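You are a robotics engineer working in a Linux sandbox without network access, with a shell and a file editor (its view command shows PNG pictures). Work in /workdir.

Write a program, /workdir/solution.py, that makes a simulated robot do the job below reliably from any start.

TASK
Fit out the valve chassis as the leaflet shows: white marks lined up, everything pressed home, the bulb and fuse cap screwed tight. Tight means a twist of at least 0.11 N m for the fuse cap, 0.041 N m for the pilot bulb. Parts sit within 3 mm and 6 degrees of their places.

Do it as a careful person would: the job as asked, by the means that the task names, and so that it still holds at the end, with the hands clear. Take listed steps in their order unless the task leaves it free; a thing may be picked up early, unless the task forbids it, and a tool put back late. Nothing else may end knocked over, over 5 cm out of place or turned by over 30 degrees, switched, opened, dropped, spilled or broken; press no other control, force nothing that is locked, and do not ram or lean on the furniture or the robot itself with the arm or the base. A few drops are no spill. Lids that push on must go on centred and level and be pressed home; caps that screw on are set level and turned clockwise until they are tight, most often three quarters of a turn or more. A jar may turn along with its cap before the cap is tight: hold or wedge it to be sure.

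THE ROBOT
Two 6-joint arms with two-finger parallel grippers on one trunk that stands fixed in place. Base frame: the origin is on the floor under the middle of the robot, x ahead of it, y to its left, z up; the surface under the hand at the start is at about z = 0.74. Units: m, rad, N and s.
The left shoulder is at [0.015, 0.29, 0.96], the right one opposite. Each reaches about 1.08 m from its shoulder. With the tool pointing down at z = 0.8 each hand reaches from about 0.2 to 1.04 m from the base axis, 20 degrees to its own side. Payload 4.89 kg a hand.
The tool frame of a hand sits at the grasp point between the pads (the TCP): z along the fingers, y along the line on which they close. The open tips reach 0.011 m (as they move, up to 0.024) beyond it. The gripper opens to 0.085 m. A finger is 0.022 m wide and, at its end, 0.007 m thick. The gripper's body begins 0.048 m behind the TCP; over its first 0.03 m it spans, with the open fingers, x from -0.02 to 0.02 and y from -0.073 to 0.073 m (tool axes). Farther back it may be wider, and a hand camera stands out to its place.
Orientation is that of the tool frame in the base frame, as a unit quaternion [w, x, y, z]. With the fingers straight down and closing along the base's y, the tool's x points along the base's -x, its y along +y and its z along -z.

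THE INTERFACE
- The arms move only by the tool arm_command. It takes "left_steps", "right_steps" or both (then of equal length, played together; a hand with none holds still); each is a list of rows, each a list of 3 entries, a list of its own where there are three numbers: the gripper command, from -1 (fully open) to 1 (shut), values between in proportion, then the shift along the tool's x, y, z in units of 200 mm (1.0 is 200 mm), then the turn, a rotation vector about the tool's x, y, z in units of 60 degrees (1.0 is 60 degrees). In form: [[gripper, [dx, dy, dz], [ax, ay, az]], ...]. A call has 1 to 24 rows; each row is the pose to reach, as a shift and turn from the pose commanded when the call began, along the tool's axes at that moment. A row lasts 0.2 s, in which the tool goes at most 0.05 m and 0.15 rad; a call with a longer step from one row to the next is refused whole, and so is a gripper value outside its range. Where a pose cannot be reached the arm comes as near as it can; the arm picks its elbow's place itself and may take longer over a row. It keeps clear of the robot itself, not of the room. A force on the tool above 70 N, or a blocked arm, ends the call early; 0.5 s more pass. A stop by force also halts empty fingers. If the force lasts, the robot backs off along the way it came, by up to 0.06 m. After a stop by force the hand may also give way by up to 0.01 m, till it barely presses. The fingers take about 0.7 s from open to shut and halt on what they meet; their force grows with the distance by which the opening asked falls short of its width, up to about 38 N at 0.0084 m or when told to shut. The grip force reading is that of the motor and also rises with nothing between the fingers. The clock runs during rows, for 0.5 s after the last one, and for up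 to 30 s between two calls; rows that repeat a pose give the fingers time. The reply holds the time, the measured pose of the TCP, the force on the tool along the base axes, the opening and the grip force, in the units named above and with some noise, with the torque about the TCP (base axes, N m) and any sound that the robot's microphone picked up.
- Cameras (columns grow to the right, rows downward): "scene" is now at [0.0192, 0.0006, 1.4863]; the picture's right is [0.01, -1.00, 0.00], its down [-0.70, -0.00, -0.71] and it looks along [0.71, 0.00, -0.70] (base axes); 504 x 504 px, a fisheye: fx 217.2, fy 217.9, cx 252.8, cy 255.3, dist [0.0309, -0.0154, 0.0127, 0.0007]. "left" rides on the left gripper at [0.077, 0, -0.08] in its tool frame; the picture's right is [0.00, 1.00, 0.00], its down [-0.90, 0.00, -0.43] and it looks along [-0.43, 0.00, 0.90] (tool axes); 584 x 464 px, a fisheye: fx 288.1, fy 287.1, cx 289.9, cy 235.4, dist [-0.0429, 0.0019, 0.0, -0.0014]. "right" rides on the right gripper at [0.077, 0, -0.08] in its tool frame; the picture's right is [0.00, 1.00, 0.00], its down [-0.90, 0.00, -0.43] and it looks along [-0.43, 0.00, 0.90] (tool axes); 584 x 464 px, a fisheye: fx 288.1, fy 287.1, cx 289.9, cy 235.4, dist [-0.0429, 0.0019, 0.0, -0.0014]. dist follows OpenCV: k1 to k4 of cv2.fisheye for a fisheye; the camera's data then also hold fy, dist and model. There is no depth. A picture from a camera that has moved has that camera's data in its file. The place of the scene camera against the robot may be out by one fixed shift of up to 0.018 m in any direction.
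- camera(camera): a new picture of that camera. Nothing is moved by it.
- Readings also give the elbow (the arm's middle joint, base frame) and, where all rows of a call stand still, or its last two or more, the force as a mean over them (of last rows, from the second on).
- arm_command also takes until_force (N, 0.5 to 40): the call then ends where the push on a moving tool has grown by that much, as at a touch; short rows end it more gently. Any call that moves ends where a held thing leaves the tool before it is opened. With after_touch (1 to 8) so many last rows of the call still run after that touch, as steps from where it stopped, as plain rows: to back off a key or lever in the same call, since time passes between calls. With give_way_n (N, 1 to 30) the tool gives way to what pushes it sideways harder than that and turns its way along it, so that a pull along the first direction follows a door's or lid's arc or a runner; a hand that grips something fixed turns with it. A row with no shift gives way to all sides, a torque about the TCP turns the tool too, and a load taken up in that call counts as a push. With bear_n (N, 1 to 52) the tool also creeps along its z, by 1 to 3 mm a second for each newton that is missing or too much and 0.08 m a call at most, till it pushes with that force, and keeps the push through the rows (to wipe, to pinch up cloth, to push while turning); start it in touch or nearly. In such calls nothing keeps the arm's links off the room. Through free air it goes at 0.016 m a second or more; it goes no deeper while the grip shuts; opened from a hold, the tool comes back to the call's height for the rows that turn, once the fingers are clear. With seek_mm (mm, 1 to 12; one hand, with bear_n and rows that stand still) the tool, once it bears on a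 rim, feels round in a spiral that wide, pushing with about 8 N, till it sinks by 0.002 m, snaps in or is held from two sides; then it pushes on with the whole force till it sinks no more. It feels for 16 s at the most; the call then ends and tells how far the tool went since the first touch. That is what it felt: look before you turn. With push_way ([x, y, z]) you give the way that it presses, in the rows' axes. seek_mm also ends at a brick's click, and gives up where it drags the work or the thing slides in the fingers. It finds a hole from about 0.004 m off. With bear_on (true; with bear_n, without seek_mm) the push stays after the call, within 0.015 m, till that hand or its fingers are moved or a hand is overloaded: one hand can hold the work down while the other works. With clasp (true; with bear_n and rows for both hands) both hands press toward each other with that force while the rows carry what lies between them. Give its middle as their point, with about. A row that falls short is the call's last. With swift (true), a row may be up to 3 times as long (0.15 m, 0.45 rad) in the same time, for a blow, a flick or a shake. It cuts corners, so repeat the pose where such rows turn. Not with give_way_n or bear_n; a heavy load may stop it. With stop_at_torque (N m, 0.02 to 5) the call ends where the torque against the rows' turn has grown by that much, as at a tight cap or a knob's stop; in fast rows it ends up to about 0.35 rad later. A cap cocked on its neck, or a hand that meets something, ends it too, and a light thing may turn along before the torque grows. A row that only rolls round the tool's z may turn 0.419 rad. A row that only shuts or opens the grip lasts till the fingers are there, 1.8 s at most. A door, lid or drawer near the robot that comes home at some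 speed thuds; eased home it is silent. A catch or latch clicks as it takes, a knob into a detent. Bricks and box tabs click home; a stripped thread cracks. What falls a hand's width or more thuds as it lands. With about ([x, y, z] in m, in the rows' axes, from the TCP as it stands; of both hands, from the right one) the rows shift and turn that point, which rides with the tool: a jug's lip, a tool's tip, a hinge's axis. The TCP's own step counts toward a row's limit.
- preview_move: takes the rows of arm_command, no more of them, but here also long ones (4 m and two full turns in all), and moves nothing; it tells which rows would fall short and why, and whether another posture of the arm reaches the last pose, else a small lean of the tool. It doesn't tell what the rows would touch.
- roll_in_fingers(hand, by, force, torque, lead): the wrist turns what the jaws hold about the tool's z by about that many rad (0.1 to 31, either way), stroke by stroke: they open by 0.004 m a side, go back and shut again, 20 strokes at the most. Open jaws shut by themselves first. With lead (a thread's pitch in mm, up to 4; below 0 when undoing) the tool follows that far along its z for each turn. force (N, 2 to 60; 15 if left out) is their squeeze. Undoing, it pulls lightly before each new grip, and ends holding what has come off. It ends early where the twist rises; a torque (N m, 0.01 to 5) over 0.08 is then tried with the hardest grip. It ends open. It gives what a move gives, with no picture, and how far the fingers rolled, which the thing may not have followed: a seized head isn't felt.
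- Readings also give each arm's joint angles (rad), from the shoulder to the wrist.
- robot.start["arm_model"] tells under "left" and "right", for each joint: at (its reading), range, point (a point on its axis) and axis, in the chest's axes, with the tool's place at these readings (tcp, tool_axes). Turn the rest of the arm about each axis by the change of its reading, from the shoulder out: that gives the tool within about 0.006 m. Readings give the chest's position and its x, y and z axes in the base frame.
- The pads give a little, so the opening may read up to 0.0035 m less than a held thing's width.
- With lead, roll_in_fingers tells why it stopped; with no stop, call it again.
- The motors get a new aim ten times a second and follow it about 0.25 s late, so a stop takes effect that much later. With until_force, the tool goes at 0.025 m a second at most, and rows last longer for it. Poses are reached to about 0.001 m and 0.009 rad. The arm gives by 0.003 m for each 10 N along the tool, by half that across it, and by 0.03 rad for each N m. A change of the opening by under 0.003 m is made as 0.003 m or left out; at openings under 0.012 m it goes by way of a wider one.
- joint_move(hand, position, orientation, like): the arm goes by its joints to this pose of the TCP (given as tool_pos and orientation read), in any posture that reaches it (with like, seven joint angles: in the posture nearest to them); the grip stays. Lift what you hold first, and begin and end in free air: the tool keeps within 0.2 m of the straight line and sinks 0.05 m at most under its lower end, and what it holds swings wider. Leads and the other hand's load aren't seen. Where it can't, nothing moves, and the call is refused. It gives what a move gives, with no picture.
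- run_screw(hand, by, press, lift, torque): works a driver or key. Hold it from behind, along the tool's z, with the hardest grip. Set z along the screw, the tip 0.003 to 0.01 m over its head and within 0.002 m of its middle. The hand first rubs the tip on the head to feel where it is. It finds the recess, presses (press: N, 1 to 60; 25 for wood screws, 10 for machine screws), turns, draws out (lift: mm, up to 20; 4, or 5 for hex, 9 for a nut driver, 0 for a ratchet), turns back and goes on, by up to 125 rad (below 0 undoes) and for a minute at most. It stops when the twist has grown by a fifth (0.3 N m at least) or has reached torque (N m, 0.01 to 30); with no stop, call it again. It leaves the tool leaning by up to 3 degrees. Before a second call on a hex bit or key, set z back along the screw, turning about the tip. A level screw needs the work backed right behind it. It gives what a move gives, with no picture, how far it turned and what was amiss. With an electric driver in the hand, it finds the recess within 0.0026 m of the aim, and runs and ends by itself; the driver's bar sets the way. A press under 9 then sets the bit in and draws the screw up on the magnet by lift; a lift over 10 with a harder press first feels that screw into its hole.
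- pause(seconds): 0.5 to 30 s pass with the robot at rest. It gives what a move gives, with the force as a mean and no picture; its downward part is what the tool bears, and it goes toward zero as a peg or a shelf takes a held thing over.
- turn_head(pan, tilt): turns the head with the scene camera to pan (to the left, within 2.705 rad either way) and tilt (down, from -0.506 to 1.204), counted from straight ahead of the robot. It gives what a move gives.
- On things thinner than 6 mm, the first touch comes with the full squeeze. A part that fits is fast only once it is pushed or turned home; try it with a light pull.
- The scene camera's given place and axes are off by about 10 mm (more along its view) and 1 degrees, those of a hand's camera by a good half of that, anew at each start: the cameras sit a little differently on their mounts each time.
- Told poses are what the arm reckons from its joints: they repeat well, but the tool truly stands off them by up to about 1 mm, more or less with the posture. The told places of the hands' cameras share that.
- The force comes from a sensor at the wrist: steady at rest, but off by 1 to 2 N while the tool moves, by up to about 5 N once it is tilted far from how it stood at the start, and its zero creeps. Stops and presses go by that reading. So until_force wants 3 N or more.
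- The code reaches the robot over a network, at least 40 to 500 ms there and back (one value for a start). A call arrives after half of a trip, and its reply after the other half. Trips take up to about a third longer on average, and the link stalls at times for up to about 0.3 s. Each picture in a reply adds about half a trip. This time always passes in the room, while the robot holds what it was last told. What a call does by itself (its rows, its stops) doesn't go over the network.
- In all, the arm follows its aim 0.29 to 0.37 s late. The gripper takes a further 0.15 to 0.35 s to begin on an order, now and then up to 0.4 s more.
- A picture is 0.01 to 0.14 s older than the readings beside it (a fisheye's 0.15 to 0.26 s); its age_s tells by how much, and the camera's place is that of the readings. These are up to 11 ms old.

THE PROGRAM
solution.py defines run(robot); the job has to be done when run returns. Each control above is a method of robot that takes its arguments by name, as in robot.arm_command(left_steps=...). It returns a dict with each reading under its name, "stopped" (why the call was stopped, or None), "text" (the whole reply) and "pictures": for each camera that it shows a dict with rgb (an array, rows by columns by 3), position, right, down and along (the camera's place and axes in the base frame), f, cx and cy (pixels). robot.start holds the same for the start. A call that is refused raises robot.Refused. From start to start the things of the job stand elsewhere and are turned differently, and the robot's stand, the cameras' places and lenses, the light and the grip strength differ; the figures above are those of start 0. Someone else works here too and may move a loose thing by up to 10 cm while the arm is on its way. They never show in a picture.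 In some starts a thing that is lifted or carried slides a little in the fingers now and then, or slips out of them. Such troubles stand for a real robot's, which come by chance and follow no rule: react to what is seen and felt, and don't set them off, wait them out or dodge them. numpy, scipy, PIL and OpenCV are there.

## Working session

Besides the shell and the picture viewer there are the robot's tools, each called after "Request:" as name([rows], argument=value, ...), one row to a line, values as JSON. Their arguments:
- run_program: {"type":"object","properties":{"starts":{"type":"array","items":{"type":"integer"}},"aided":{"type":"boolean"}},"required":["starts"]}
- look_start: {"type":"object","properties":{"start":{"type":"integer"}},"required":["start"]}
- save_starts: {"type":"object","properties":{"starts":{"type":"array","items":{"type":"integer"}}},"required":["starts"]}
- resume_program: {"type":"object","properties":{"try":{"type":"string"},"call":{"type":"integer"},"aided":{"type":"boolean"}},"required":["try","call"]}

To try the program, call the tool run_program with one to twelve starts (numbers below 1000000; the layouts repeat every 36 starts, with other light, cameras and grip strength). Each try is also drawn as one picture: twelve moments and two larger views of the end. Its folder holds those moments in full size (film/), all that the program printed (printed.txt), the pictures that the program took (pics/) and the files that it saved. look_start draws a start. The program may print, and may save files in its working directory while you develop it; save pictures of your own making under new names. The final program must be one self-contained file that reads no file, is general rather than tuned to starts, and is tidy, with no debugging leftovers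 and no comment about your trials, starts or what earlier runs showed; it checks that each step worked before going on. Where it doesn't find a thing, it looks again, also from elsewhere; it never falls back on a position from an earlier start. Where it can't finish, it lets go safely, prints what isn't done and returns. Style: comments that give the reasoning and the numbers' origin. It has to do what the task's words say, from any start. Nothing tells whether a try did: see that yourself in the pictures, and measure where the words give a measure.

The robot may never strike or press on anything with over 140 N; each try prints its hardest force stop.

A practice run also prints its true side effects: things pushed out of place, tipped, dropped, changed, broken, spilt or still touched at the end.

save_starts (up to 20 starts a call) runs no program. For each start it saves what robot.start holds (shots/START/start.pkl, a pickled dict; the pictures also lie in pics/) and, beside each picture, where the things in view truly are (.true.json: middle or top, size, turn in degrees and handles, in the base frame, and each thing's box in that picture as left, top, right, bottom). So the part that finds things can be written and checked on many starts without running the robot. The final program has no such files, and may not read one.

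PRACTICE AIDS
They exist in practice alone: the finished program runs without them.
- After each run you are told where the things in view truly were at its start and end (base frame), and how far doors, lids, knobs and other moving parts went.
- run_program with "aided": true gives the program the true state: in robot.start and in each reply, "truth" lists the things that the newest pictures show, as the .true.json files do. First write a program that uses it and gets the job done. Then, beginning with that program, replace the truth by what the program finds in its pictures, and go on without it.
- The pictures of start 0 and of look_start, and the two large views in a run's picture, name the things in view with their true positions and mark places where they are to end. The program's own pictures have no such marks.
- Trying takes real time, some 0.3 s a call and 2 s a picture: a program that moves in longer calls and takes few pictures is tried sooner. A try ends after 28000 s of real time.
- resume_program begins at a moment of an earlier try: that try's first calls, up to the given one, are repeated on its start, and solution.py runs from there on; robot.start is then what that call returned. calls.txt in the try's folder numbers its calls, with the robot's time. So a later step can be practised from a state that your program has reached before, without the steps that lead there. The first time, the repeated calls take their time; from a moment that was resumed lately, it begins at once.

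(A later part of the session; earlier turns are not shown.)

```bash
cd /workdir && cat src/80_handling.py
```

```text
# ---------------------------------------------------------------- picking up, measuring, handing over

HAND_OVER = 1.0  # the cost of one hand-over, against which leans and shaky grasps are weighed
PLAY = 0.009  # room between each open pad and the part where nothing is in the way
SEAT_PLAY = 0.004  # and when letting go of it on the chassis
LIFT = 0.07  # a pick begins this far back from the part and ends this far over it


def turned_over(name, T):
    return T @ pose(Z * length_of(name)) @ spin(X, np.pi)


def crowding(gaps, least):
    """Cost of the gaps to all things: none from 6 mm on, and infinite under the least one."""
    return np.where(gaps.min(0) > least, np.sum(np.maximum(1 - gaps / 0.006, 0) ** 2, 0), np.inf)


class Handler(Surveyor):
    """Gets a part from wherever it lies into a measured grasp with which it can be put in."""

    def seat_of(self, name, at):
        return self.chassis.T @ pose(np.array([*at, KINDS[name].home]) * MM)

    def fitting_costs(self, hand, name, seat, grasps):
        """What it would cost this hand to put the part in with each of these grasps, as they stand to the seat."""
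        tools = seat @ grasps
        costs = hand.strain(tools) + shakiness(name, grasps) + (lean_of(grasps) / (22 * DEG)) ** 2
        costs[room_in_joints(inverse(hand.name, pose(Z * self.entry_of(name)) @ tools)) <= 0] = np.inf
        if KINDS[name].torque:
            costs[lean_of(grasps) > 5 * DEG] = np.inf
        rows = np.flatnonzero(np.isfinite(costs))
        if len(rows):
            opening = pinch(name, grasps[rows])[0].max() + 2 * SEAT_PLAY
            costs[rows] += crowding(Arm(hand.name, tools[rows], opening).gaps(self.things, 0.006), 0.5 * MM)
        return costs

    @staticmethod
    def entry_of(name):
        """How far over its home a part is brought by the travel."""
        kind = KINDS[name]
        return (max(kind.rim, kind.over) - kind.home + 30) * MM

    def final_costs(self, name, seat):
        """For each hand: the fitting cost of each final grasp (rows) at each roll (columns)."""
        table = grasps_of(name)
        grasps = table.all_round(table.final)[0]
        return {hand: self.fitting_costs(hand, name, seat, grasps).reshape(-1, len(table.rolls)) for hand in self.hands}

    def onward_costs(self, hand, name, finals):
        """For each row of the table: what it would still cost to get the part in, once this hand holds it so."""
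        table, kind, length = grasps_of(name), KINDS[name], length_of(name)
        own, other = finals[hand].min(), finals[self.other(hand)].min()

        # Round a thick part the two hands' fingers can interleave; on a thin one they take a stretch each.
        least = (kind.depths[-1] + 3) * MM if table.width.max() < 0.028 else (5 + kind.depths[-1] / 4) * MM

        def cramped(free):
            return np.where(free > least, 1.5 * np.maximum(1 - free / ((kind.depths[0] + 3) * MM), 0), np.inf)

        top, foot = cramped(length - table.high), cramped(table.low - kind.pins * MM)
        costs = np.minimum(HAND_OVER + other + top, 2 * HAND_OVER + own + np.minimum(top, foot))
        # A keyed part's mark isn't known yet, so it can only be counted on to go in straight from above.
        direct = np.where((lean_of(table.tools[table.final]) > DEG) & (kind.pins > 0), np.inf, finals[hand].min(1))
        costs[table.final] = np.minimum(costs[table.final], direct)
        hides_mark = (kind.pins > 0) & (table.low < 0.022) & (table.high > 0.022)
        return costs + 0.3 * hides_mark

    def plan_pick(self, part, finals=None):
        """The cheapest way to pick this part up: cost, hand, grasp and opening. None if there is none.

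        Without the costs of the final grasps it is only to be shifted. Then any hold will do, also one askew."""
        table, plans = grasps_of(part.name), []
        grasps, row = table.all_round(rolls=None if finals else np.arange(0, 360, 7.5) * DEG)
        tools, widths = part.T @ grasps, table.width[row] + askew(part.name, grasps)
        tilt = angle_between(tools[:, :3, 2], -Z)
        # The tips have to stay over what the part lies on, also as they swing down in closing.
        tips = CORNERS[1::2] * np.stack([PAD_HALF_WIDTH + 0 * widths, widths / 2, tip_reach(widths)], 1)[:, None]
        tips = place(tools, tips)
        keep = (tilt < 62 * DEG) & np.all(tips[..., 2] > self.ground.under(tips) + 0.8 * MM, 1)
        grasps, row, tools, widths, tilt = (a[keep] for a in (grasps, row, tools, widths.round(3), tilt))
        others = [t for t in self.things if t is not part]
        for hand in self.hands:
            onward = self.onward_costs(hand, part.name, finals)[row] if finals else 100 * askew(part.name, grasps)
            costs = table.cost[row] + onward + hand.strain(tools) + 0.5 * (tilt / (45 * DEG)) ** 2
            costs[room_in_joints(inverse(hand.name, backed(tools, LIFT))) <= 0] = np.inf
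            costs[room_in_joints(inverse(hand.name, pose(Z * LIFT) @ tools)) <= 0] = np.inf
            # Noise spreads the tests over unlike grasps, so that one blocked kind doesn't use them all up.
            order = ranked(costs + RANDOM.exponential(0.1, len(costs)))
            for start in range(0, min(len(order), 2400), 60):
                batch = order[start:start + 60]
                if plans and costs[batch].min() > min(plans, key=lambda p: p[0])[0] - 0.05:
                    break
                for width in np.unique(widths[batch]):
                    alike = batch[widths[batch] == width]
                    shut = Arm(hand.name, tools[alike], width).gaps(others, 0.006)
                    alike, shut = alike[shut.min(0) > 0.8 * MM], shut[:, shut.min(0) > 0.8 * MM]
                    for play, price in ((PLAY, 0), (0.005, 0.2), (0.0025, 0.7)) if len(alike) else ():
                        way = np.concatenate([backed(tools[alike], d) for d in (0, 0.015, 0.04)])
                        gaps = Arm(hand.name, way, width + 2 * play).gaps(others, 0.006).reshape(len(shut), 3, -1)
                        total = costs[alike] + price + crowding(np.minimum(gaps.min(1), shut), 0.8 * MM)
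                        if np.isfinite(total.min()):
                            plans.append((total.min(), hand, grasps[alike[total.argmin()]], width + 2 * play))
        return min(plans, key=lambda p: p[0], default=None)

    def neighbours(self, part, within):
        """The other loose parts within that gap of it, the nearest first."""
        gaps = {t: t.gap(place(part.T, part.shape.hull), within).min() for t in self.loose if t is not part}
        return sorted((t for t in gaps if gaps[t] < within), key=gaps.get)

    def propped_by(self, part):
        """The leaning parts that touch it: they would fall or roll away once it is gone."""
        return [t for t in self.neighbours(part, 3 * MM) if 0.2 < abs(t.T[2, 2]) < 0.99]

    def choose(self, name, finals):
        """The part of this kind to take next, or None: one that is on the chassis, else the easiest that props none."""
        plans = {part: self.plan_pick(part, finals) for part in self.loose if part.name == name}
        return min(filter(plans.get, plans), default=None, key=lambda part: (
            not self.on_chassis(part.middle), len(self.propped_by(part)), plans[part][0]))

    def pick_up(self, part, finals=None):
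        name, plan = part.name, self.plan_pick(part, finals)
        if not plan:
            raise Trouble(f"no hand can take the {name}")
        _, hand, grasp, _ = plan
        # The first view is from another side than the grasp's own, so that the two together give depth.
        eye = (backed(part.T @ grasp, LIFT) @ hand.mount)[:3, 3]
        views = self.look_at({hand: part.middle}, 0.16, shun=[eye], things=[t for t in self.things if t is not part])
        self.refresh(views, part.middle)
        plan = part in self.loose and self.plan_pick(part, finals)
        if not plan:
            raise Trouble(f"the {name} isn't as it was seen")
        _, hand, grasp, hand.asked = plan
        planned = part.T @ grasp
        self.travel({hand: backed(planned, LIFT)})
        views.append(self.look(hand))
        self.refresh(views[-1:], part.middle)
        if part not in self.loose:
            raise Trouble(f"the {name} has moved")
        part.T = self.located(part, views)
        # A round part's roll says nothing, so the jaws keep theirs.
        tool = min(part.T @ spin(Z, np.arange(0, 360, 90 if name == "coil" else 1) * DEG) @ grasp,
                   key=lambda T: np.abs(T[:3, :3] - planned[:3, :3]).sum())
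        if norm(tool[:3, 3] - planned[:3, 3]) > 0.006 or norm(turn_of(inv(planned) @ tool)) > 12 * DEG:
            raise Trouble(f"from close by, the {name} lies otherwise than it seemed to")
        hand.way_out = hand.aim
        self.doubtful.append(part.middle)
        self.glide(hand, backed(tool, 0.04))
        if not self.glide(hand, tool, step=0.01, until_force=GUARD):
            short = norm(hand.tool[:3, 3] - tool[:3, 3])
            if short > 0.003:
                raise Trouble(f"the fingers met something {short / MM:.0f} mm short of the {name}")
            self.glide(hand, backed(hand.aim, 0.002))
        self.take(hand, part)
        self.forget(part)
        # What is taken out of its seat again has to clear the part that it went over.
        hand.way_out = pose(Z * max(LIFT, self.entry_of(name) * self.on_chassis(part.middle))) @ hand.aim
        self.glide(hand, pose(Z * 0.012) @ hand.aim, step=0.006)
        self.withdraw(hand)
        self.doubtful.pop()
        return hand

    def located(self, part, views):
        """A loose part's pose from two close views. Where its edges don't fit, it is looked for afresh."""
        name, sights = part.name, [Sight(v, [t for t in self.things if t is not part]) for v in views]
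        plainly = lies_plainly(name, self.ground, part.T)
        find = sharpened(sights, self.ground, name, adjusted(sights, self.ground, name, part.T, 0.3, 900, plainly))
        if find.support < 0.5:
            fresh = best_at(sights, self.ground, name, place(part.T, Z[None] * CLUES[name].along * MM)[0])
            find = fresh if fresh and fresh.rank(name) > 1.1 * find.rank(name) else find
        return find.T

    def take(self, hand, part):
        """Shut the jaws on the part and check by their opening that it is that part."""
        grip = inv(hand.tool) @ part.T
        width = pinch(part.name, inv(grip))[0]
        before = hand.asked
        self.set_jaws(hand, 0)
        felt = hand.opening
        if not max(width - 0.0065, 1.5 * MM) < felt < width + 0.003 + askew(part.name, inv(grip)):
            self.set_jaws(hand, before)
            raise Trouble(f"the jaws shut to {felt / MM:.0f} mm on the {part.name} of {width / MM:.0f} mm")
        # The jaws bring the part into their middle plane.
        middle = place(grip, np.array([[0, 0, inv(grip)[2, 3]]]))[0] * [1, 0, 1]
        hand.part = part
        hand.grip = pose(middle, axes(grip[:3, 2] * [1, 0, 1], grip[:3, 0])) @ pose(-Z * inv(grip)[2, 3])

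    def withdraw(self, hand):
        """Back to free air, the way that the hand came."""
        if not self.glide(hand, hand.way_out, step=0.02):
            raise Trouble(f"the {hand.name} hand is held back: {self.halt}")
        hand.way_out = None

    def let_go(self, hand):
        """Open just enough to slip off the part, and give that part."""
        part, hand.part = hand.part, None
        part.T = hand.tool @ hand.grip
        self.set_jaws(hand, hand.opening + 2 * SEAT_PLAY + MM)
        return part

    def lay_down(self, hand):
        """Put the held part on a free patch of the bench: on its side, on a flat end or, if need be, at a slant."""
        part, name, count = hand.part, hand.part.name, 6000
        pitch = RANDOM.choice([90, 90, 90, 0, 180, 20, 45, 70, 110, 135, 160], count) * DEG
        tools = (spin(Z, RANDOM.choice(ROLLS, count)) @ spin(Y, pitch) @ spin(Z, RANDOM.choice(grasps_of(name).rolls, count))
                 @ pose(-Z * length_of(name) / 2) @ inv(hand.grip))
        tools, pitch = tools[tools[:, 2, 2] < -0.25], pitch[tools[:, 2, 2] < -0.25]
        spots = self.chassis.T[:3, 3] + RANDOM.uniform([-0.25, -0.5, 0], [0.15, 0.5, 0], (len(tools), 3))
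        heights = -hand.at(tools).points[..., 2].min(1)
        tools[:, :3, 3] += spots + np.outer(heights, Z)
        stands = bool(KINDS[name].hole) & (np.abs(np.cos(pitch)) > 0.99)
        fall = heights - np.where(stands, length_of(name) / 2, profile(name)[1].max())
        # It may roll a little: well away from other things, and from the bench's edge.
        room = np.min([thing.gap(spots + Z * 0.01, 0.1) for thing in self.things[1:]], 0)
        edge = np.max([self.things[0].gap(spots + 0.1 * d, 1.0) for d in level(ROLLS[::6])], 0)
        costs = (100 * fall + 10 * (0.1 - room) + 30 * edge + (1 + tools[:, 2, 2])
                 + hand.strain(tools) + hand.strain(pose(Z * LIFT) @ tools))
        best = first_good(ranked(costs), lambda batch: np.min([hand.at(T).gaps(self.things[1:]).min(0) for T in (
            tools[batch], backed(tools[batch], LIFT), pose(Z * LIFT) @ tools[batch])], 0) > 0.015)
        if best is None:
            raise Trouble(f"no room to put the {name} down")
        self.travel({hand: pose(Z * LIFT) @ tools[best]})
        hand.way_out = hand.aim
        self.glide(hand, pose(-Z * 4 * MM) @ tools[best], step=0.003, until_force=4)
        self.doubtful.append(self.let_go(hand).middle)
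        # The pads stop it if it starts to roll, so they stay a moment.
        self.stay(hand, 8)
        self.withdraw(hand)

    def meeting(self, hand, own, others, prices, gaze=None):
        """Where in the air a part's frame can be put so that both hands reach their poses in it.

        own: this hand's poses. others: for each choice, with its price, the other hand's poses.
        gaze: for each choice, the way that a camera looks, which should be down at the bench.
        Gives the frame and the choice."""
        other, count = self.other(hand), 9000
        spots = self.chassis.T[:3, 3] + RANDOM.uniform([-0.22, -0.3, 0.11], [0.0, 0.3, 0.3], (count, 3))
        frames = pose(spots, Rotation.random(count, RANDOM).as_matrix())
        # Should the part fall: not far, on the bench rather than on the chassis, and well inside the bench's edge.
        costs = 3 * (spots[:, 2] - BENCH_TOP) + 0.3 * self.on_chassis(spots)
        costs += 15 * np.maximum(self.things[0].gap(spots * [1, 1, 0] + [-0.1, 0, BENCH_TOP], 1.0), 0)

        def effort(arm, tools):
            wrists = tools[..., 2, 3] - HAND * tools[..., 2, 2]
            # The wrist can't roll through its end stop on the way from one pose to the next.
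            jumps = np.any(np.abs(np.diff(inverse(arm.name, tools)[..., 5])) > 2.5, -1)
            return np.where(jumps, np.inf, np.mean(arm.strain(tools) + 10 * np.maximum(BENCH_TOP + 0.2 - wrists, 0), -1))

        costs += effort(hand, frames[:, None] @ own)
        best = ranked(costs)[:1000]
        frames = frames[best]
        costs = costs[best, None] + prices + effort(other, frames[:, None, None] @ others)
        if gaze is not None:
            costs += 1.5 * np.maximum(0.65 + frames[:, 2, :3] @ gaze.T, 0)

        def good(batch):
            frame, choice = np.unravel_index(batch[0], costs.shape)
            a, b = hand.at(frames[frame] @ own), other.at(frames[frame] @ others[choice])
            balls = norm(a.balls[:, None, :, None] - b.balls[None, :, None]) - a.radii[:, None] - b.radii
            return np.array([min(balls.min(), a.gaps(self.things).min(), b.gaps(self.things).min()) > TRAVEL_GAP])

        best = first_good(ranked(costs.ravel()), good, batch=1)
        if best is None:
            raise Trouble("no place for the hands to meet")
        frame, choice = np.unravel_index(best, costs.shape)
        return frames[frame], choice

    def show(self, hand):
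        """Four views of the held part by the other hand's camera, as the holding wrist rolls."""
        other = self.other(hand)
        other.asked = FULL_OPENING
        ends = place(hand.grip, np.outer([0, length_of(hand.part.name)], Z))
        own = spin(Z, np.array([-120, -60, 60, 120]) * DEG) @ pose(-Z * ends[:, 2].mean())
        side, beyond, distance, roll = grid([0, np.pi], np.array([12, 25]) * DEG, np.array([0.1, 0.12, 0.15]) + np.ptp(ends[:, 0]) / 4, ROLLS[::2])
        away = level(side) * np.cos(beyond)[:, None] + np.outer(np.sin(beyond), Z)
        tools = (pose(away * distance[:, None], axes(-away, Z)) @ spin(Z, roll) @ spin(X, -12 * DEG) @ inv(other.mount))
        sweep = hand.at(spin(Z, np.arange(0, 241, 30) * DEG) @ own[0])
        free = np.array([self.hand_gap(sweep, other.at(np.repeat(T[None], 9, 0))).min() > 0.015 for T in tools])
        frame, choice = self.meeting(hand, own, tools[free, None], 12 * distance[free], -away[free])
        own = frame @ own
        if hand.strain(own[-1]) < hand.strain(own[0]):
            own = own[::-1]
        self.travel({hand: own[0], other: frame @ tools[free][choice]})
        views = [self.look(other)]
        for tool in own[1:]:
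            self.roll_to(hand, tool)
            views.append(self.look(other))
        return views

    def view_from(self, hand, spots, aways, prices):
        """The other camera's view of one of these spots of the held part, each from its direction; and which it is."""
        other, held = self.other(hand), inv(hand.grip)[None]
        row, roll = grid(np.arange(len(spots)), ROLLS[::3])
        tools = (pose(spots + 0.12 * aways, axes(-aways, Z))[row] @ spin(Z, roll) @ spin(X, -12 * DEG) @ inv(other.mount))
        free = self.hand_gap(hand.at(held), other.at(tools)) > 0.015
        frame, choice = self.meeting(hand, held, tools[free, None], prices[row[free]], -aways[row[free]])
        self.travel({hand: frame @ held[0], other: frame @ tools[free][choice]})
        return self.look(other), row[free][choice]

    def check_ends(self, hand):
        """Look at one end of the held part. A can has a hole in its top, the others in their foot."""
        name = hand.part.name
        top, slant, heading = grid([0, 1], np.array([20, 40]) * DEG, ROLLS[::3])
        ends = np.outer(top * length_of(name), Z)
        aways = level(heading) * np.sin(slant)[:, None] + np.outer(np.cos(slant) * (2 * top - 1), Z)
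        fingers, rim = [Thing("hand", gripper(hand.opening), inv(hand.grip))], level(ROLLS) * KINDS[name].hole[2] * MM
        hidden = np.array([1 - unhidden(end + 0.12 * d, end + rim, [], fingers).mean() for end, d in zip(ends, aways)])
        view, row = self.view_from(hand, ends, aways, np.where(hidden < hidden.min() + 0.2, 5 * hidden, np.inf))
        if (hole_contrast(view, name, hand.grip, ends[row, 2]) > 0.35) != (top[row] == (name == "can")):
            hand.grip = turned_over(name, hand.grip)
        hand.part.marked = True

    def read_mark(self, hand, views):
        """Turn the held plug's frame to its white mark, if that shows."""
        angle = mark_in(views, hand.part.name, hand.grip)
        if angle is not None:
            hand.grip, hand.part.marked = hand.grip @ spin(Z, angle), True

    def face_mark(self, hand, views):
        """Near the base's limb a pixel is several degrees. If no view was within 35 degrees of the mark, take one."""
        if min(angle_between(-Y, (inv(v.holder @ hand.grip) @ v.camera)[:3, 3] * [1, 1, 0]) for v in views) > 35 * DEG:
            heading, rise = grid(np.array([-105, -90, -75]) * DEG, [-0.4, -0.1, 0.2])
            spots, aways = np.outer(0.022 + 0 * rise, Z), unit(level(heading) + np.outer(rise, Z))
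            self.read_mark(hand, [self.view_from(hand, spots, aways, angle_between(aways, -Y))[0]])

    def measure(self, hand):
        """Find how the part sits in the hand, and which way it points if that shows."""
        name = hand.part.name
        for spread in (1, 2.5):
            views = self.show(hand)
            grip, support = grip_in(views, self.things, name, hand.grip, spread)
            if support > 0.4:
                hand.grip = grip
                break
        else:
            raise Trouble(f"the {name} can't be made out in the {hand.name} hand")
        if KINDS[name].pins:
            self.read_mark(hand, views)
            if hand.part.marked and name != "coil" and lean_of(inv(hand.grip)) < 45 * DEG:
                self.face_mark(hand, views)
        elif KINDS[name].hole and not hand.part.marked:
            self.check_ends(hand)

    def plan_hand_over(self, hand, grasps, costs):
        """Of these grasps, the cheapest few that the other hand can take and this one can then leave."""
        name, held = hand.part.name, inv(hand.grip)
        giver = Arm(hand.name, held[None], hand.opening + 2 * SEAT_PLAY + MM)
        holding = Arm(hand.name, held[None], hand.opening)
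        order, found = ranked(costs + RANDOM.exponential(0.03, len(costs)))[:600], []
        for start in range(0, len(order), 60):
            batch = order[start:start + 60]
            width = pinch(name, grasps[batch])[0].max()
            gaps = np.min([self.hand_gap(a, Arm(hand.name, grasps[batch], w)) for a, w in
                           ((holding, width + 2 * 0.006), (holding, width), (giver, width))], 0)
            found += [(costs[i] + crowding(np.array([[gap]]), MM)[0], i) for i, gap in zip(batch, gaps) if gap > MM]
            if len(found) >= 20 and sorted(found)[10][0] < costs[batch[-1]]:
                break
        found = sorted(found)[:40]
        return np.array([cost for cost, _ in found]), grasps[[i for _, i in found]]

    @staticmethod
    def hand_gap(a, b, within=0.02):
        """The gap between two hands with their loads, leaving the arms out."""
        return np.min([shape.gap(place(inv(p.tools @ T), q.points), within).min(1)
                       for p, q in ((a, b), (b, a)) for shape, T in p.shapes], 0)

    def hand_over(self, hand, prices, grasps):
        other, part = self.other(hand), hand.part
        centre = pose(-Z * length_of(part.name) / 2)
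        width = pinch(part.name, grasps)[0].max()
        other.asked = width + 2 * 0.006
        reach = 0.03 + min(max(KINDS[part.name].depths) * MM, 0.05)
        own = centre @ inv(hand.grip)
        frame, choice = self.meeting(hand, np.array([own, backed(own, 0.06)]),
                                     np.stack([backed(centre @ grasps, reach), centre @ grasps], 1), prices)
        self.travel({hand: frame @ own, other: backed(frame @ centre @ grasps[choice], reach)})
        part.T, other.way_out = hand.tool @ hand.grip, other.aim
        if not self.glide(other, part.T @ grasps[choice], step=0.01, until_force=GUARD):
            raise Trouble(f"the {other.name} hand met something on its way to the {part.name}")
        self.take(other, part)
        hand.way_out, other.way_out = backed(hand.aim, 0.06), None
        self.let_go(hand)
        self.withdraw(hand)
        return other

    def make_ready(self, hand, seat, finals):
        """Measure and hand over until a hand can put the part in. Gives that hand and the seat's roll."""
        name, table = hand.part.name, grasps_of(hand.part.name)
        for handed in range(6):
            self.measure(hand)
            other, keyed = self.other(hand), KINDS[name].pins > 0
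            rolls = ROLLS if not keyed else ROLLS[:int(hand.part.marked)]
            costs = self.fitting_costs(hand, name, seat, spin(Z, rolls) @ inv(hand.grip)) if len(rolls) else [np.inf]
            # Where the roll at the seat is free, or not known yet, a final grasp is as good at any roll.
            grasps = table.all_round(table.final)[0]
            across = finals[other] if keyed and hand.part.marked else finals[other].min(1, keepdims=True) + 0 * table.rolls
            prices, grasps = self.plan_hand_over(hand, grasps, HAND_OVER + across.ravel())
            least = min(prices.min(initial=np.inf), 2 * HAND_OVER + finals[hand].min())
            if np.isfinite(min(costs)) and min(costs) < least + 0.5 * handed:
                return hand, rolls[np.argmin(costs)]
            if not len(prices) or prices.min() > least + 0.3:
                grasps, row = table.all_round(~table.final)
                onward = self.onward_costs(other, name, finals)
                prices, grasps = self.plan_hand_over(hand, grasps, table.cost[row] + onward[row])
            if not len(prices):
                break
            hand = self.hand_over(hand, prices, grasps)
        raise Trouble(f"no grasp of the {name} will do to put it in")
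```

```bash
cd /workdir && cat src/90_fitting.py src/95_job.py; cat dev/harness.py dev/core.py dev/plan.py dev/sub.py
```

```text
# ---------------------------------------------------------------- putting parts in

# A seat takes a part from 0.7 mm off its middle, so spots 1.1 mm apart leave no gap between them.
SPOTS = 1.1 * MM * np.vstack([np.zeros(3), level(ROLLS[::4]), np.sqrt(3) * level(ROLLS[2::4])])
GIVE = 0.15 * MM  # by which the arm gives for each newton across the tool
HARDEST_FIT = 45  # N
HOME_PLAY = 2.5  # mm: a touch is good to 1.5 mm; what hasn't gone in stands 3 mm or more too high
PITCH = 1.5  # mm, of both threads; they take two turns


class Fitter(Handler):
    """Takes a part from a measured grasp to its home."""

    @staticmethod
    def foot(hand):
        """The height of the held part's foot over the bench in mm, going by the hand."""
        return ((hand.tool @ hand.grip)[2, 3] - BENCH_TOP) / MM

    def bring_over(self, hand, seat):
        """Hold the part 4 mm over its seat's rim. Gives the tool's pose with the part home."""
        name, kind = hand.part.name, KINDS[hand.part.name]
        tool = seat @ inv(hand.grip)
        self.travel({hand: pose(Z * self.entry_of(name)) @ tool})
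        hand.part.T, hand.way_out = hand.tool @ hand.grip, hand.aim
        # The arm's reckoning is off by up to 1 mm, by its posture. A view from this very posture shares that error.
        T, support = fitted_upright([self.look(hand)], self.chassis, self.things + [hand.part],
                                    (0.001, 0.001, 0.0005, 0.003), 2)
        if support < 0.35:
            self.check_chassis()
            raise Trouble("the chassis didn't look as expected")
        tool = T @ inv(self.chassis.T) @ tool
        over = pose(Z * (kind.rim - kind.home + 4) * MM) @ tool
        if not self.glide(hand, over, step=0.01, hold=2, until_force=GUARD):
            raise Trouble(f"the {name} met something on its way down")
        self.glide(hand, over, hold=2)
        return tool

    def enter(self, hand, tool):
        """Feel for the way in: set the part down lightly on the aim, then on spots round it."""
        name, kind = hand.part.name, KINDS[hand.part.name]

        def set_down(shift):
            self.glide(hand, pose(shift + Z * (kind.rim - kind.home + 3) * MM) @ tool, hold=1)
            # The pins' springs take 10 N to let a plug sink past where a wrong key would stop it.
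            self.glide(hand, pose(shift - Z * 4 * MM) @ tool, step=MM, until_force=10 if kind.pins else 4)
            if kind.pins and kind.inside < self.foot(hand) < kind.rim - 2:
                self.push(hand, (self.foot(hand) - kind.home) * MM, 18)
            return self.foot(hand)

        # A thread takes a part in by only 4.5 mm, which a slide in the jaws could mimic. So its rim is felt first.
        height = set_down(2.5 * MM * tool[:3, 1]) if kind.torque else kind.rim
        for shift in SPOTS:
            if abs(height - kind.rim) > 2:
                raise Trouble(f"the {name} stopped {height - kind.rim:+.1f} mm from its seat's rim")
            height = set_down(shift)
            if height < kind.inside or self.snapped:
                return
        raise Trouble(f"the {name} didn't find its way in")

    def push(self, hand, way, force):
        """Push down by steps until something snaps, or the force or the way is used up; then ease off."""
        before, floor = hand.force, hand.tool[2, 3] - way
        for _ in range(40):
            felt = hand.force - before
            if self.snapped or felt[2] > force or hand.tool[2, 3] < floor:
                break
            # The bent arm also pushes sideways as it is loaded; giving way to that keeps the part upright.
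            self.glide(hand, pose(felt * [1, 1, 0] * GIVE * 2 / 3 - Z * 1.5 * MM) @ hand.aim, hold=1)
        self.glide(hand, hand.tool, hold=1)

    def leave_seat(self, hand, part):
        """Take the open jaws off the part, upward or backward, whichever way is the clearer."""
        tips = hand.tool[2, 3] + hand.tool[2, 2] * tip_reach(hand.opening)
        rise = part.T[2, 3] + length_of(part.name) - tips + 0.02
        ways = [pose(Z * rise) @ hand.aim, backed(hand.aim, rise / -hand.aim[2, 2])]
        hand.way_out = max(ways, key=lambda T: hand.at(between(hand.aim, T, np.linspace(0.2, 1, 5)), fine=True)
                           .gaps(self.things).min())
        self.withdraw(hand)

    def put_in(self, hand, seat):
        """Put the held part into its seat, as far as the grasp takes it, and leave it there."""
        part, kind = hand.part, KINDS[hand.part.name]
        if kind.torque:
            stroke, start = self.turning_room(hand, part.name, seat)
            if not stroke:
                raise Trouble(f"the {hand.name} hand has no room to turn the {part.name}")
            seat = min(seat @ spin(Z, np.arange(360) * DEG), key=lambda T: (T @ inv(hand.grip))[:3, 0] @ -start[:3, 0])
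        self.snapped = False
        self.enter(hand, self.bring_over(hand, seat))
        if kind.torque:
            self.roll(hand, kind, min(stroke, 1.5))
            hand.part = None
        else:
            # The pads slip at some 25 to 35 N. The way is limited, for a part that slid far into the jaws would jam there.
            self.push(hand, (self.foot(hand) - kind.home + 1.5) * MM, 32 if kind.snaps else 4)
            self.let_go(hand)
        part.T = seat
        self.things.append(part)
        self.fitted.append(part)
        self.wanted[part.name] -= 1
        self.leave_seat(hand, part)

    def around(self, seat):
        """All things but those in this seat."""
        return [t for t in self.things if t not in self.fitted or norm(t.T[:2, 3] - seat[:2, 3]) > 0.01]

    def turning_room(self, hand, name, seat):
        """How far a deep grasp of a screwed part can roll among its neighbours (0 if hardly), and from which pose."""
        table = grasps_of(name)
        q = inverse(hand.name, seat @ spin(Z, ROLLS) @ table.tools[0])
        angles = np.arange(-2.5, 2.51, 0.1)
        tools = forward(hand.name, np.append(np.nan_to_num(q[room_in_joints(q).argmax(), :5]), 0))[0] @ spin(Z, angles)
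        gaps = Arm(hand.name, tools, table.width[0] + 2 * SEAT_PLAY + MM).gaps(self.around(seat)).min(0)
        runs = ndimage.label((gaps > 2 * MM) & (room_in_joints(q).max() > 0))[0]
        longest = np.flatnonzero(runs == np.bincount(runs, runs > 0).argmax())[1:-1]
        return (min(np.ptp(angles[longest]), 2.6), tools[longest[0]]) if runs.any() and len(longest) > 4 else (0, None)

    def roll(self, hand, kind, angle):
        """One stroke, after which the jaws are open. True if the twist rose to nearly twice the tight one."""
        self.note(self.robot.roll_in_fingers(hand=hand.name, by=angle, force=25, torque=1.9 * kind.torque, lead=PITCH))
        hand.aim, hand.asked = hand.tool, hand.opening
        return "torque asked for" in (self.reply["stopped"] or "")

    def screw_tight(self, part):
        """Stroke by stroke, each from the same pose, until the twist has stopped two of them in a row."""
        kind = KINDS[part.name]
        rooms = {hand: self.turning_room(hand, part.name, part.T) for hand in self.hands}
        # The hand that has just set it on is the nearer one, and its reckoning of that place is proven.
        hand = min((hand for hand in rooms if rooms[hand][0]), key=lambda hand: norm(hand.tool[:3, 3] - part.middle))
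        stroke, start = rooms[hand]
        hand.asked = grasps_of(part.name).width[0] + 2 * SEAT_PLAY + MM
        self.travel({hand: pose(Z * 0.04) @ start})
        hand.way_out = hand.aim
        if not self.glide(hand, start, step=0.005, hold=2, until_force=GUARD):
            raise Trouble(f"the fingers met something on their way down to the {part.name}")
        stops = 0
        for _ in range(int(6 * np.pi / stroke) + 4):
            self.glide(hand, start, hold=2)
            stops = stops + 1 if self.roll(hand, kind, stroke) else 0
            if stops == 2:
                return self.leave_seat(hand, part)
            self.roll_to(hand, start)
        raise Trouble(f"the {part.name} doesn't get tight")

    def press_top(self, part):
        """Touch a seated part's top with the shut finger tips, and press it hard if it hasn't snapped home.

        Gives how far over its home it then stands, in mm."""
        top = place(part.T, Z[None] * length_of(part.name))[0]
        lean, heading = grid(np.array([0, 10, -10, 20, -20, 30, -30, 40, -40]) * DEG, ROLLS)
        # Leaning tips touch with their lower edge.
        edges = np.outer(np.sign(lean) * PAD_HALF_WIDTH, X) + Z * tip_reach(0.0)
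        tools = pose(top, axes(-Z, level(heading))) @ spin(Y, -lean) @ pose(-edges)
        above = pose(Z * 0.022) @ tools
        others = self.around(part.T)
        costs = np.array([hand.strain(above) + (lean / (15 * DEG)) ** 2 + crowding(
            Arm(hand.name, pose(-Z * 3 * MM) @ tools, 0.0).gaps(others, 0.006), MM) for hand in self.hands])
        if not np.isfinite(costs.min()):
            raise Trouble(f"no hand can get at the top of the {part.name}")
        side, best = np.unravel_index(costs.argmin(), costs.shape)
        hand = self.hands[side]
        self.set_jaws(hand, 0)
        self.travel({hand: above[best]})
        hand.way_out = hand.aim

        def excess():
            return (place(hand.tool, edges[best][None])[0, 2] - top[2]) / MM

        touched = not self.glide(hand, pose(-Z * 6 * MM) @ tools[best], step=1.5 * MM, until_force=4)
        if touched and KINDS[part.name].snaps and (not self.snapped or excess() > HOME_PLAY):
            self.snapped = False
            self.push(hand, (excess() + 3) * MM, HARDEST_FIT + 5)
        found = excess() if touched else -np.inf
        self.withdraw(hand)
        return found


# ---------------------------------------------------------------- the job

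ATTEMPTS = 12  # for each part


class Job(Fitter):
    def recover(self):
        """After a trouble: hands back into free air, and a fresh look where things may have changed."""
        for hand in self.hands:
            if hand.way_out is not None:
                self.withdraw(hand)
        while self.doubtful:
            self.look_over(self.doubtful.pop())

    def fetch(self, name, finals):
        """Pick up a part of this kind. First shift what leans on it or is in the way, or the part itself if need be."""
        part = self.choose(name, finals)
        awkward = [t for t in self.loose if t.name == name]
        obstacles = self.propped_by(part) if part else awkward + [n for t in awkward for n in self.neighbours(t, 0.04)]
        obstacle = next((t for t in obstacles if self.plan_pick(t)), None)
        if obstacle:
            self.lay_down(self.pick_up(obstacle))
            raise Trouble(f"a {obstacle.name} had to be shifted first")
        if part is None:
            self.search()
            raise Trouble(f"no {name} was known to lie where a hand can take it")
        return self.pick_up(part, finals)

    def drive_home(self, part):
        """Screw or press a part that stands in its seat, and feel whether it is home. If not, it counts as loose."""
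        if KINDS[part.name].torque:
            self.screw_tight(part)
        excess = self.press_top(part)
        if abs(excess) < HOME_PLAY:
            return
        self.fitted.remove(part)
        self.loose.append(part)
        self.wanted[part.name] += 1
        if excess < 0:
            self.forget(part)
            self.doubtful.append(part.middle)
            raise Trouble(f"the {part.name} isn't in its seat")
        part.T = pose(Z * excess * MM) @ part.T
        raise Trouble(f"the {part.name} stands {excess:.0f} mm too high")

    def fit(self, name, at):
        """One step of the leaflet. Each attempt goes on from the state in which the last one left things."""
        count, failures = len(self.fitted), 0
        for _ in range(ATTEMPTS):
            try:
                self.recover()
                if len(self.fitted) == count:
                    seat = self.seat_of(name, at)
                    finals = self.final_costs(name, seat)
                    hand = next((hand for hand in self.hands if hand.part), None)
                    # What has failed four times in the hand is put down and taken afresh.
                    failures = failures + 1 if hand else 0
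                    if hand and (failures >= 4 or hand.part.name != name):
                        self.lay_down(hand)
                        continue
                    hand, roll = self.make_ready(hand or self.fetch(name, finals), seat, finals)
                    self.put_in(hand, seat @ spin(Z, roll))
                return self.drive_home(self.fitted[-1])
            except (Trouble, self.robot.Refused) as trouble:
                print(f"{name}: {trouble}")
        raise Trouble(f"the {name} isn't home after {ATTEMPTS} attempts")

    def stand_clear(self):
        """Put down what is still held, and take both hands away."""
        self.doubtful = []
        self.recover()
        for hand in self.hands:
            if hand.part:
                self.lay_down(hand)
        self.travel({})


def run(robot):
    job, steps = Job(robot), list(JOB)
    try:
        job.survey()
        while steps:
            job.fit(*steps[0])
            steps.pop(0)
    except (Trouble, robot.Refused) as trouble:
        print(f"Stopped: {trouble}. Not done: {', '.join(name for name, _ in steps)}.")
    try:
        job.stand_clear()
    except (Trouble, robot.Refused) as trouble:
        print(f"The hands aren't clear: {trouble}.")
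"""Dev: wraps src with logging. log.txt = calls, rec/*.pkl = recorded arguments of perception functions."""
import sys, os, time, pickle, traceback, io
sys.path.insert(0,'/workdir/dev')
import core
from core import *
LOG=None; T0=time.time(); N=[0]; CELL=[None]; PICS={}
def log(*a):
    global LOG
    LOG=LOG or open('log.txt','w',buffering=1); print(*a,file=LOG)
def say(*a): log(*a); print(*a)
def brief(r,hs):
    o=''
    for h in hs:
        if h+'_tool_pos' in r: o+=' %s p%s F%s M%s w%.1f g%.0f'%(h[0],(np.array(r[h+'_tool_pos'])*1000).round(1).tolist(),np.round(r[h+'_wrist_force'],1).tolist(),np.round(r[h+'_wrist_torque'],3).tolist(),r[h+'_width']*1000,r[h+'_grip_force'])
    x=[l for l in r['text'].split('\n') if not l.startswith(('time','left_','right_','chest','head pan','stopped in')) and 'joints allow' not in l and l.strip()]
    return o+(' STOP '+r['stopped'][:110] if r.get('stopped') else '')+(' '+str(x)[:260] if x else '')
class Proxy:
    def __init__(s,robot): s.r=robot; s.start=robot.start; s.Refused=robot.Refused; s.truth={}; s.t=0
    def __getattr__(s,name):
        f=getattr(s.r,name)
        def g(**k):
            r=f(**k); N[0]+=1; s.t=r.get('time',s.t)
            if name=='camera':
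                log(N[0],'camera',k['camera']); s.seen=r.get('truth')
                for x in s.seen or []: s.truth[x['name'],tuple(x['centre'])]=x
                p=r['pictures'][k['camera']]; PICS[id(p['rgb'])]=N[0]
            else:
                hs=[h for h in SIDE if h+'_steps' in k or k.get('hand')==h] or list(SIDE)
                log(N[0],'t%.1f'%s.t,len(k.get(hs[0]+'_steps',[])),{a:b for a,b in k.items() if not a.endswith('_steps')} or '',brief(r,hs))
            return r
        return g
class Pick(pickle.Pickler):
    def persistent_id(s,o):
        if isinstance(o,Proxy): return ('robot',)
        if isinstance(o,Shape):
            for n,v in SHAPES.items():
                if v is o: return ('shape',n)
            return ('solids',o.solids)
        if isinstance(o,np.ndarray) and o.dtype==np.uint8 and o.ndim==3: return ('jpg',cv2.imencode('.jpg',o,[cv2.IMWRITE_JPEG_QUALITY,97,cv2.IMWRITE_JPEG_SAMPLING_FACTOR,cv2.IMWRITE_JPEG_SAMPLING_FACTOR_444])[1].tobytes())
class Unpick(pickle.Unpickler):
    def persistent_load(s,p):
        return None if p[0]=='robot' else SHAPES[p[1]] if p[0]=='shape' else Shape(*p[1]) if p[0]=='solids' else cv2.imdecode(np.frombuffer(p[1],np.uint8),1)
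def dump(tag,o):
    os.makedirs('rec',exist_ok=True)
    with open('rec/%04d_%s.pkl'%(N[0],tag),'wb') as f: Pick(f).dump(o)
def load(fn): return Unpick(open(fn,'rb')).load()
def short(v):
    if isinstance(v,Hand): return v.name
    if isinstance(v,Thing): return '%s%s'%(v.name,(v.middle*1000).round(1).tolist())
    if isinstance(v,np.ndarray) and v.shape==(4,4): return '<%s z%s>'%((v[:3,3]*1000).round(1).tolist(),v[:3,2].round(3).tolist())
    if isinstance(v,np.ndarray): return str(v.round(2).tolist()) if v.size<7 else '..'
    if isinstance(v,(float,np.floating)): return '%.3g'%v
    if isinstance(v,(tuple,list)): return '('+' '.join(map(short,v))+')' if len(v)<6 else '..'
    return str(v) if isinstance(v,(str,int,bool,type(None))) else '..'
def watch(owner,name,record=False):
    f=getattr(owner,name)
    def g(*a,**k):
        t=time.process_time()
        if record: dump(name,(a,k,getattr(CELL[0].robot,'seen',None)))
        try: r=f(*a,**k)
        except Trouble as e: log('#',name,'TROUBLE',e); raise
        log('#',name,' '.join(short(x) for x in a if isinstance(x,(Hand,Thing,str))),'->',short(r),'cpu %.1f'%(time.process_time()-t)); return r
    setattr(owner,name,g)
def instrument():
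    for n in ('grip_in','calibrate','hole_contrast'): watch(core,n,True)
    for n in ('mark_in','fitted_upright'): watch(core,n)
    for n in ('refresh','located'): watch(Job,n,True)
    for n in ('survey','pick_up','plan_pick','hand_over','make_ready','bring_over','enter','push','put_in','roll','screw_tight','press_top','lay_down','search','look_over','check_chassis'): watch(Job,n)
    f=Job.find_missing
    def fm(s,sights,near=None):
        if near is None: dump('find_missing',(s,[x.view for x in sights]))
        n=len(s.loose); f(s,sights,near)
        if s.loose[n:]: log('# found',*[short(p) for p in s.loose[n:]])
    Job.find_missing=fm
    foot=Fitter.foot
    def ft(hand): r=foot(hand); log('# foot %.1f'%r); return r
    Fitter.foot=staticmethod(ft)
    rec=Job.recover
    def rc(s): dump('state',s); rec(s)
    Job.recover=rc
    fit=Job.fit
    def ff(s,name,at): log('## FIT',name,at,'t',s.robot.t,'N',N[0]); fit(s,name,at)
    Job.fit=ff
    core.print=say
def begin(robot,state=None):
    instrument(); p=Proxy(robot)
    if state:
        c=load(state); c.robot=p; N[0]=int(os.path.basename(state)[:4])
    else: c=Job(p)
    CELL[0]=c; return c
def dev_run(robot,state=None,first=None,last=19):
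    c=begin(robot,state)
    try:
        if not state: c.survey()
        for step in JOB[len(c.fitted) if first is None else first:last]: c.fit(*step)
    except (Trouble,robot.Refused) as e: say('STOPPED',len(c.fitted),e)
    dump('state',c); c.stand_clear()
    for e in (-0.08,0.08): dump('final',(c.look_at({c.hands[1]:place(c.chassis.T,np.array([[e,-0.05,0.08]]))[0]},0.2,side=unit(Z-1.5*c.chassis.T[:3,1]),things=[]),c.things))
    c.travel({})
def start_number(): return int(os.getcwd().split('start')[-1])
"""Dev: load src/*.py into this namespace, plus drawing helpers."""
import glob as _g, pickle, json, time, sys
for _f in sorted(_g.glob('/workdir/src/[0-9]*.py')): exec(compile(open(_f).read(),_f,'exec'))
np.set_printoptions(suppress=True,linewidth=200,precision=3)
def wrap(angle): return (angle + np.pi) % (2 * np.pi) - np.pi
def save(fn,rgb): cv2.imwrite(fn,np.ascontiguousarray(rgb[...,::-1]))
def tile(ims,n):
    ims=list(ims)
    while len(ims)%n: ims.append(ims[0]*0)
    return np.vstack([np.hstack(ims[i:i+n]) for i in range(0,len(ims),n)])
MOUNT0=pose([0.077,0,-0.08],np.array([[0,1,0],[-0.9025,0,-0.4307],[-0.4307,0,0.9025]]).T); MOUNT0[:3,:3]=turn(turn_of(MOUNT0))
CAL0={'left':np.array([-0.0047,0.0004,0.0029,-0.0112,0.002,0.0024]),'right':np.array([0.0077,0.003,-0.011,0.0008,0.0045,0.0075])}
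def mount(x): return pose(MOUNT0[:3,3]+x[:3],turn(x[3:6])@MOUNT0[:3,:3])
def oldview(p,x=np.zeros(6)):
    h=p['hand']; body=[Thing('hand',gripper(p['w'][k]),p['T'][k]) for k in SIDE]
    v=View(p,h,p['T'][h],mount(x),body); v.p=p; return v
def draw(v,things,zoom=2,hide=(),step=0.002,centre=None,size=None,gain=1.0,vis=True):
    im=np.clip(cv2.resize(v.rgb,None,fx=zoom,fy=zoom,interpolation=cv2.INTER_CUBIC).astype(float)*gain,0,255).astype(np.uint8)
    for t in things:
        eye=(inv(t.T)@v.camera)[:3,3]; P=place(t.T,np.vstack([s.outline(eye,step)[0] for s in t.shape.solids]))
        if vis: P=P[unhidden(v.camera[:3,3],P,things,hide)]
        uv=np.rint((v.pixels(place(inv(v.camera),P))+0.5)*zoom-0.5).astype(int)
        ok=(uv>=0).all(1)&(uv[:,0]<im.shape[1])&(uv[:,1]<im.shape[0]); im[uv[ok,1],uv[ok,0]]=(0,255,0)
    if centre is not None:
        c=(v.pixels(place(inv(v.camera),np.array([centre])))[0]*zoom).astype(int); w,h=size
        im=np.pad(im,((h,h),(w,w),(0,0))); c=np.clip(c,0,[im.shape[1]-2*w,im.shape[0]-2*h]); im=im[c[1]+h-h//2:c[1]+2*h-h//2,c[0]+w-w//2:c[0]+2*w-w//2]
    return im
X0=np.array([-5.217,0.912,3.809,-7.931,3.313,1.719,6.843,2.866,-11.157,0.536,7.803,6.857])*1e-3
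def view0(p): return oldview(p,X0[:6] if p['hand']=='left' else X0[6:])
def plane(v,o,ex,ey,w,h,res,tick=0.01):
    a,b=np.meshgrid((np.arange(w)-w/2)*res,(np.arange(h)-h/2)*res); P=np.asarray(o)+a[...,None]*ex+b[...,None]*ey
    im=v.sample(v.pixels((P-v.camera[:3,3])@v.camera[:3,:3])).astype(np.uint8)
    for k in range(-60,61):
        x=int(w/2+k*tick/res); y=int(h/2+k*tick/res); n=10 if k%5==0 else 4
        if 0<=x<w: im[:n,x]=im[-n:,x]=im[h//2-n//2:h//2+n//2,x]=(255,255,0)
        if 0<=y<h: im[y,:n]=im[y,-n:]=im[y,w//2-n//2:w//2+n//2]=(255,255,0)
    return im
"""plan.py STATE.pkl...: offline pick planning in the job's order"""
import sys,glob; sys.path.insert(0,'/workdir/dev')
from harness import *
def fake(c):
    def play(paths,hold=0,**o):
        for h,p in paths.items(): h.aim=h.tool=p[-1]
        return True
    c.play=play
for fn in sys.argv[1:]:
    c=load(fn); fake(c); c.doubtful=[]; o=[]; t0=time.time()
    for name,at in JOB:
        seat=c.seat_of(name,at); finals=c.final_costs(name,seat)
        for k in range(4):
            part=c.choose(name,finals)
            awkward=[t for t in c.loose if t.name==name]
            obstacles=c.propped_by(part) if part else awkward+[n for t in awkward for n in c.neighbours(t,0.04)]
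            ob=next((t for t in obstacles if c.plan_pick(t)),None)
            if not ob: break
            cost,h,g,w=c.plan_pick(ob); h.part,h.grip,h.opening=ob,inv(g),pinch(ob.name,g)[0]; h.aim=h.tool=pose(Z*.07)@ob.T@g; was=short(ob); c.forget(ob)
            c.lay_down(h); c.loose.append(ob); c.things.append(ob); o.append('\n  SHIFT %s %s %.1f tool%s -> %s z%.2f\n '%(was,h.name[0],cost,short((ob.T@g)[:3,2]),short(ob),ob.T[2,2]))
        if part is None:
            o.append('NONE:%s'%[short(t) for t in awkward]); part=awkward[0] if awkward else None
        else:
            cost,h,g,w=c.plan_pick(part,finals) or (99,c.hands[0],0,0); o.append('%s%.1f'%(h.name[0].upper(),cost))
        if part is None: part=Thing(name,SHAPES[name],seat); c.things.append(part)
        else: c.loose.remove(part)
        part.T=seat; c.fitted.append(part)
        if KINDS[name].torque: o.append('(%s)'%' '.join('%.1f'%c.turning_room(h,name,seat)[0] for h in c.hands))
    print(fn.split('/')[-1 if 'tmp' in fn else 1],' '.join(o),'%.0fs'%(time.time()-t0),flush=True)
def sub(f,a,b):
    f=f if '/' in f else [x for x in __import__('glob').glob('/workdir/src/'+f+'*.py')][0]
    s=open(f).read(); assert s.count(a)==1,(f,s.count(a),a[:80]); open(f,'w').write(s.replace(a,b))
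def span(f,a,b,new):
    """replace from a up to (not including) b"""
    f=f if '/' in f else [x for x in __import__('glob').glob('/workdir/src/'+f+'*.py')][0]
    s=open(f).read(); i=s.index(a); j=s.index(b,i+1) if b else len(s); open(f,'w').write(s[:i]+new+s[j:])
```

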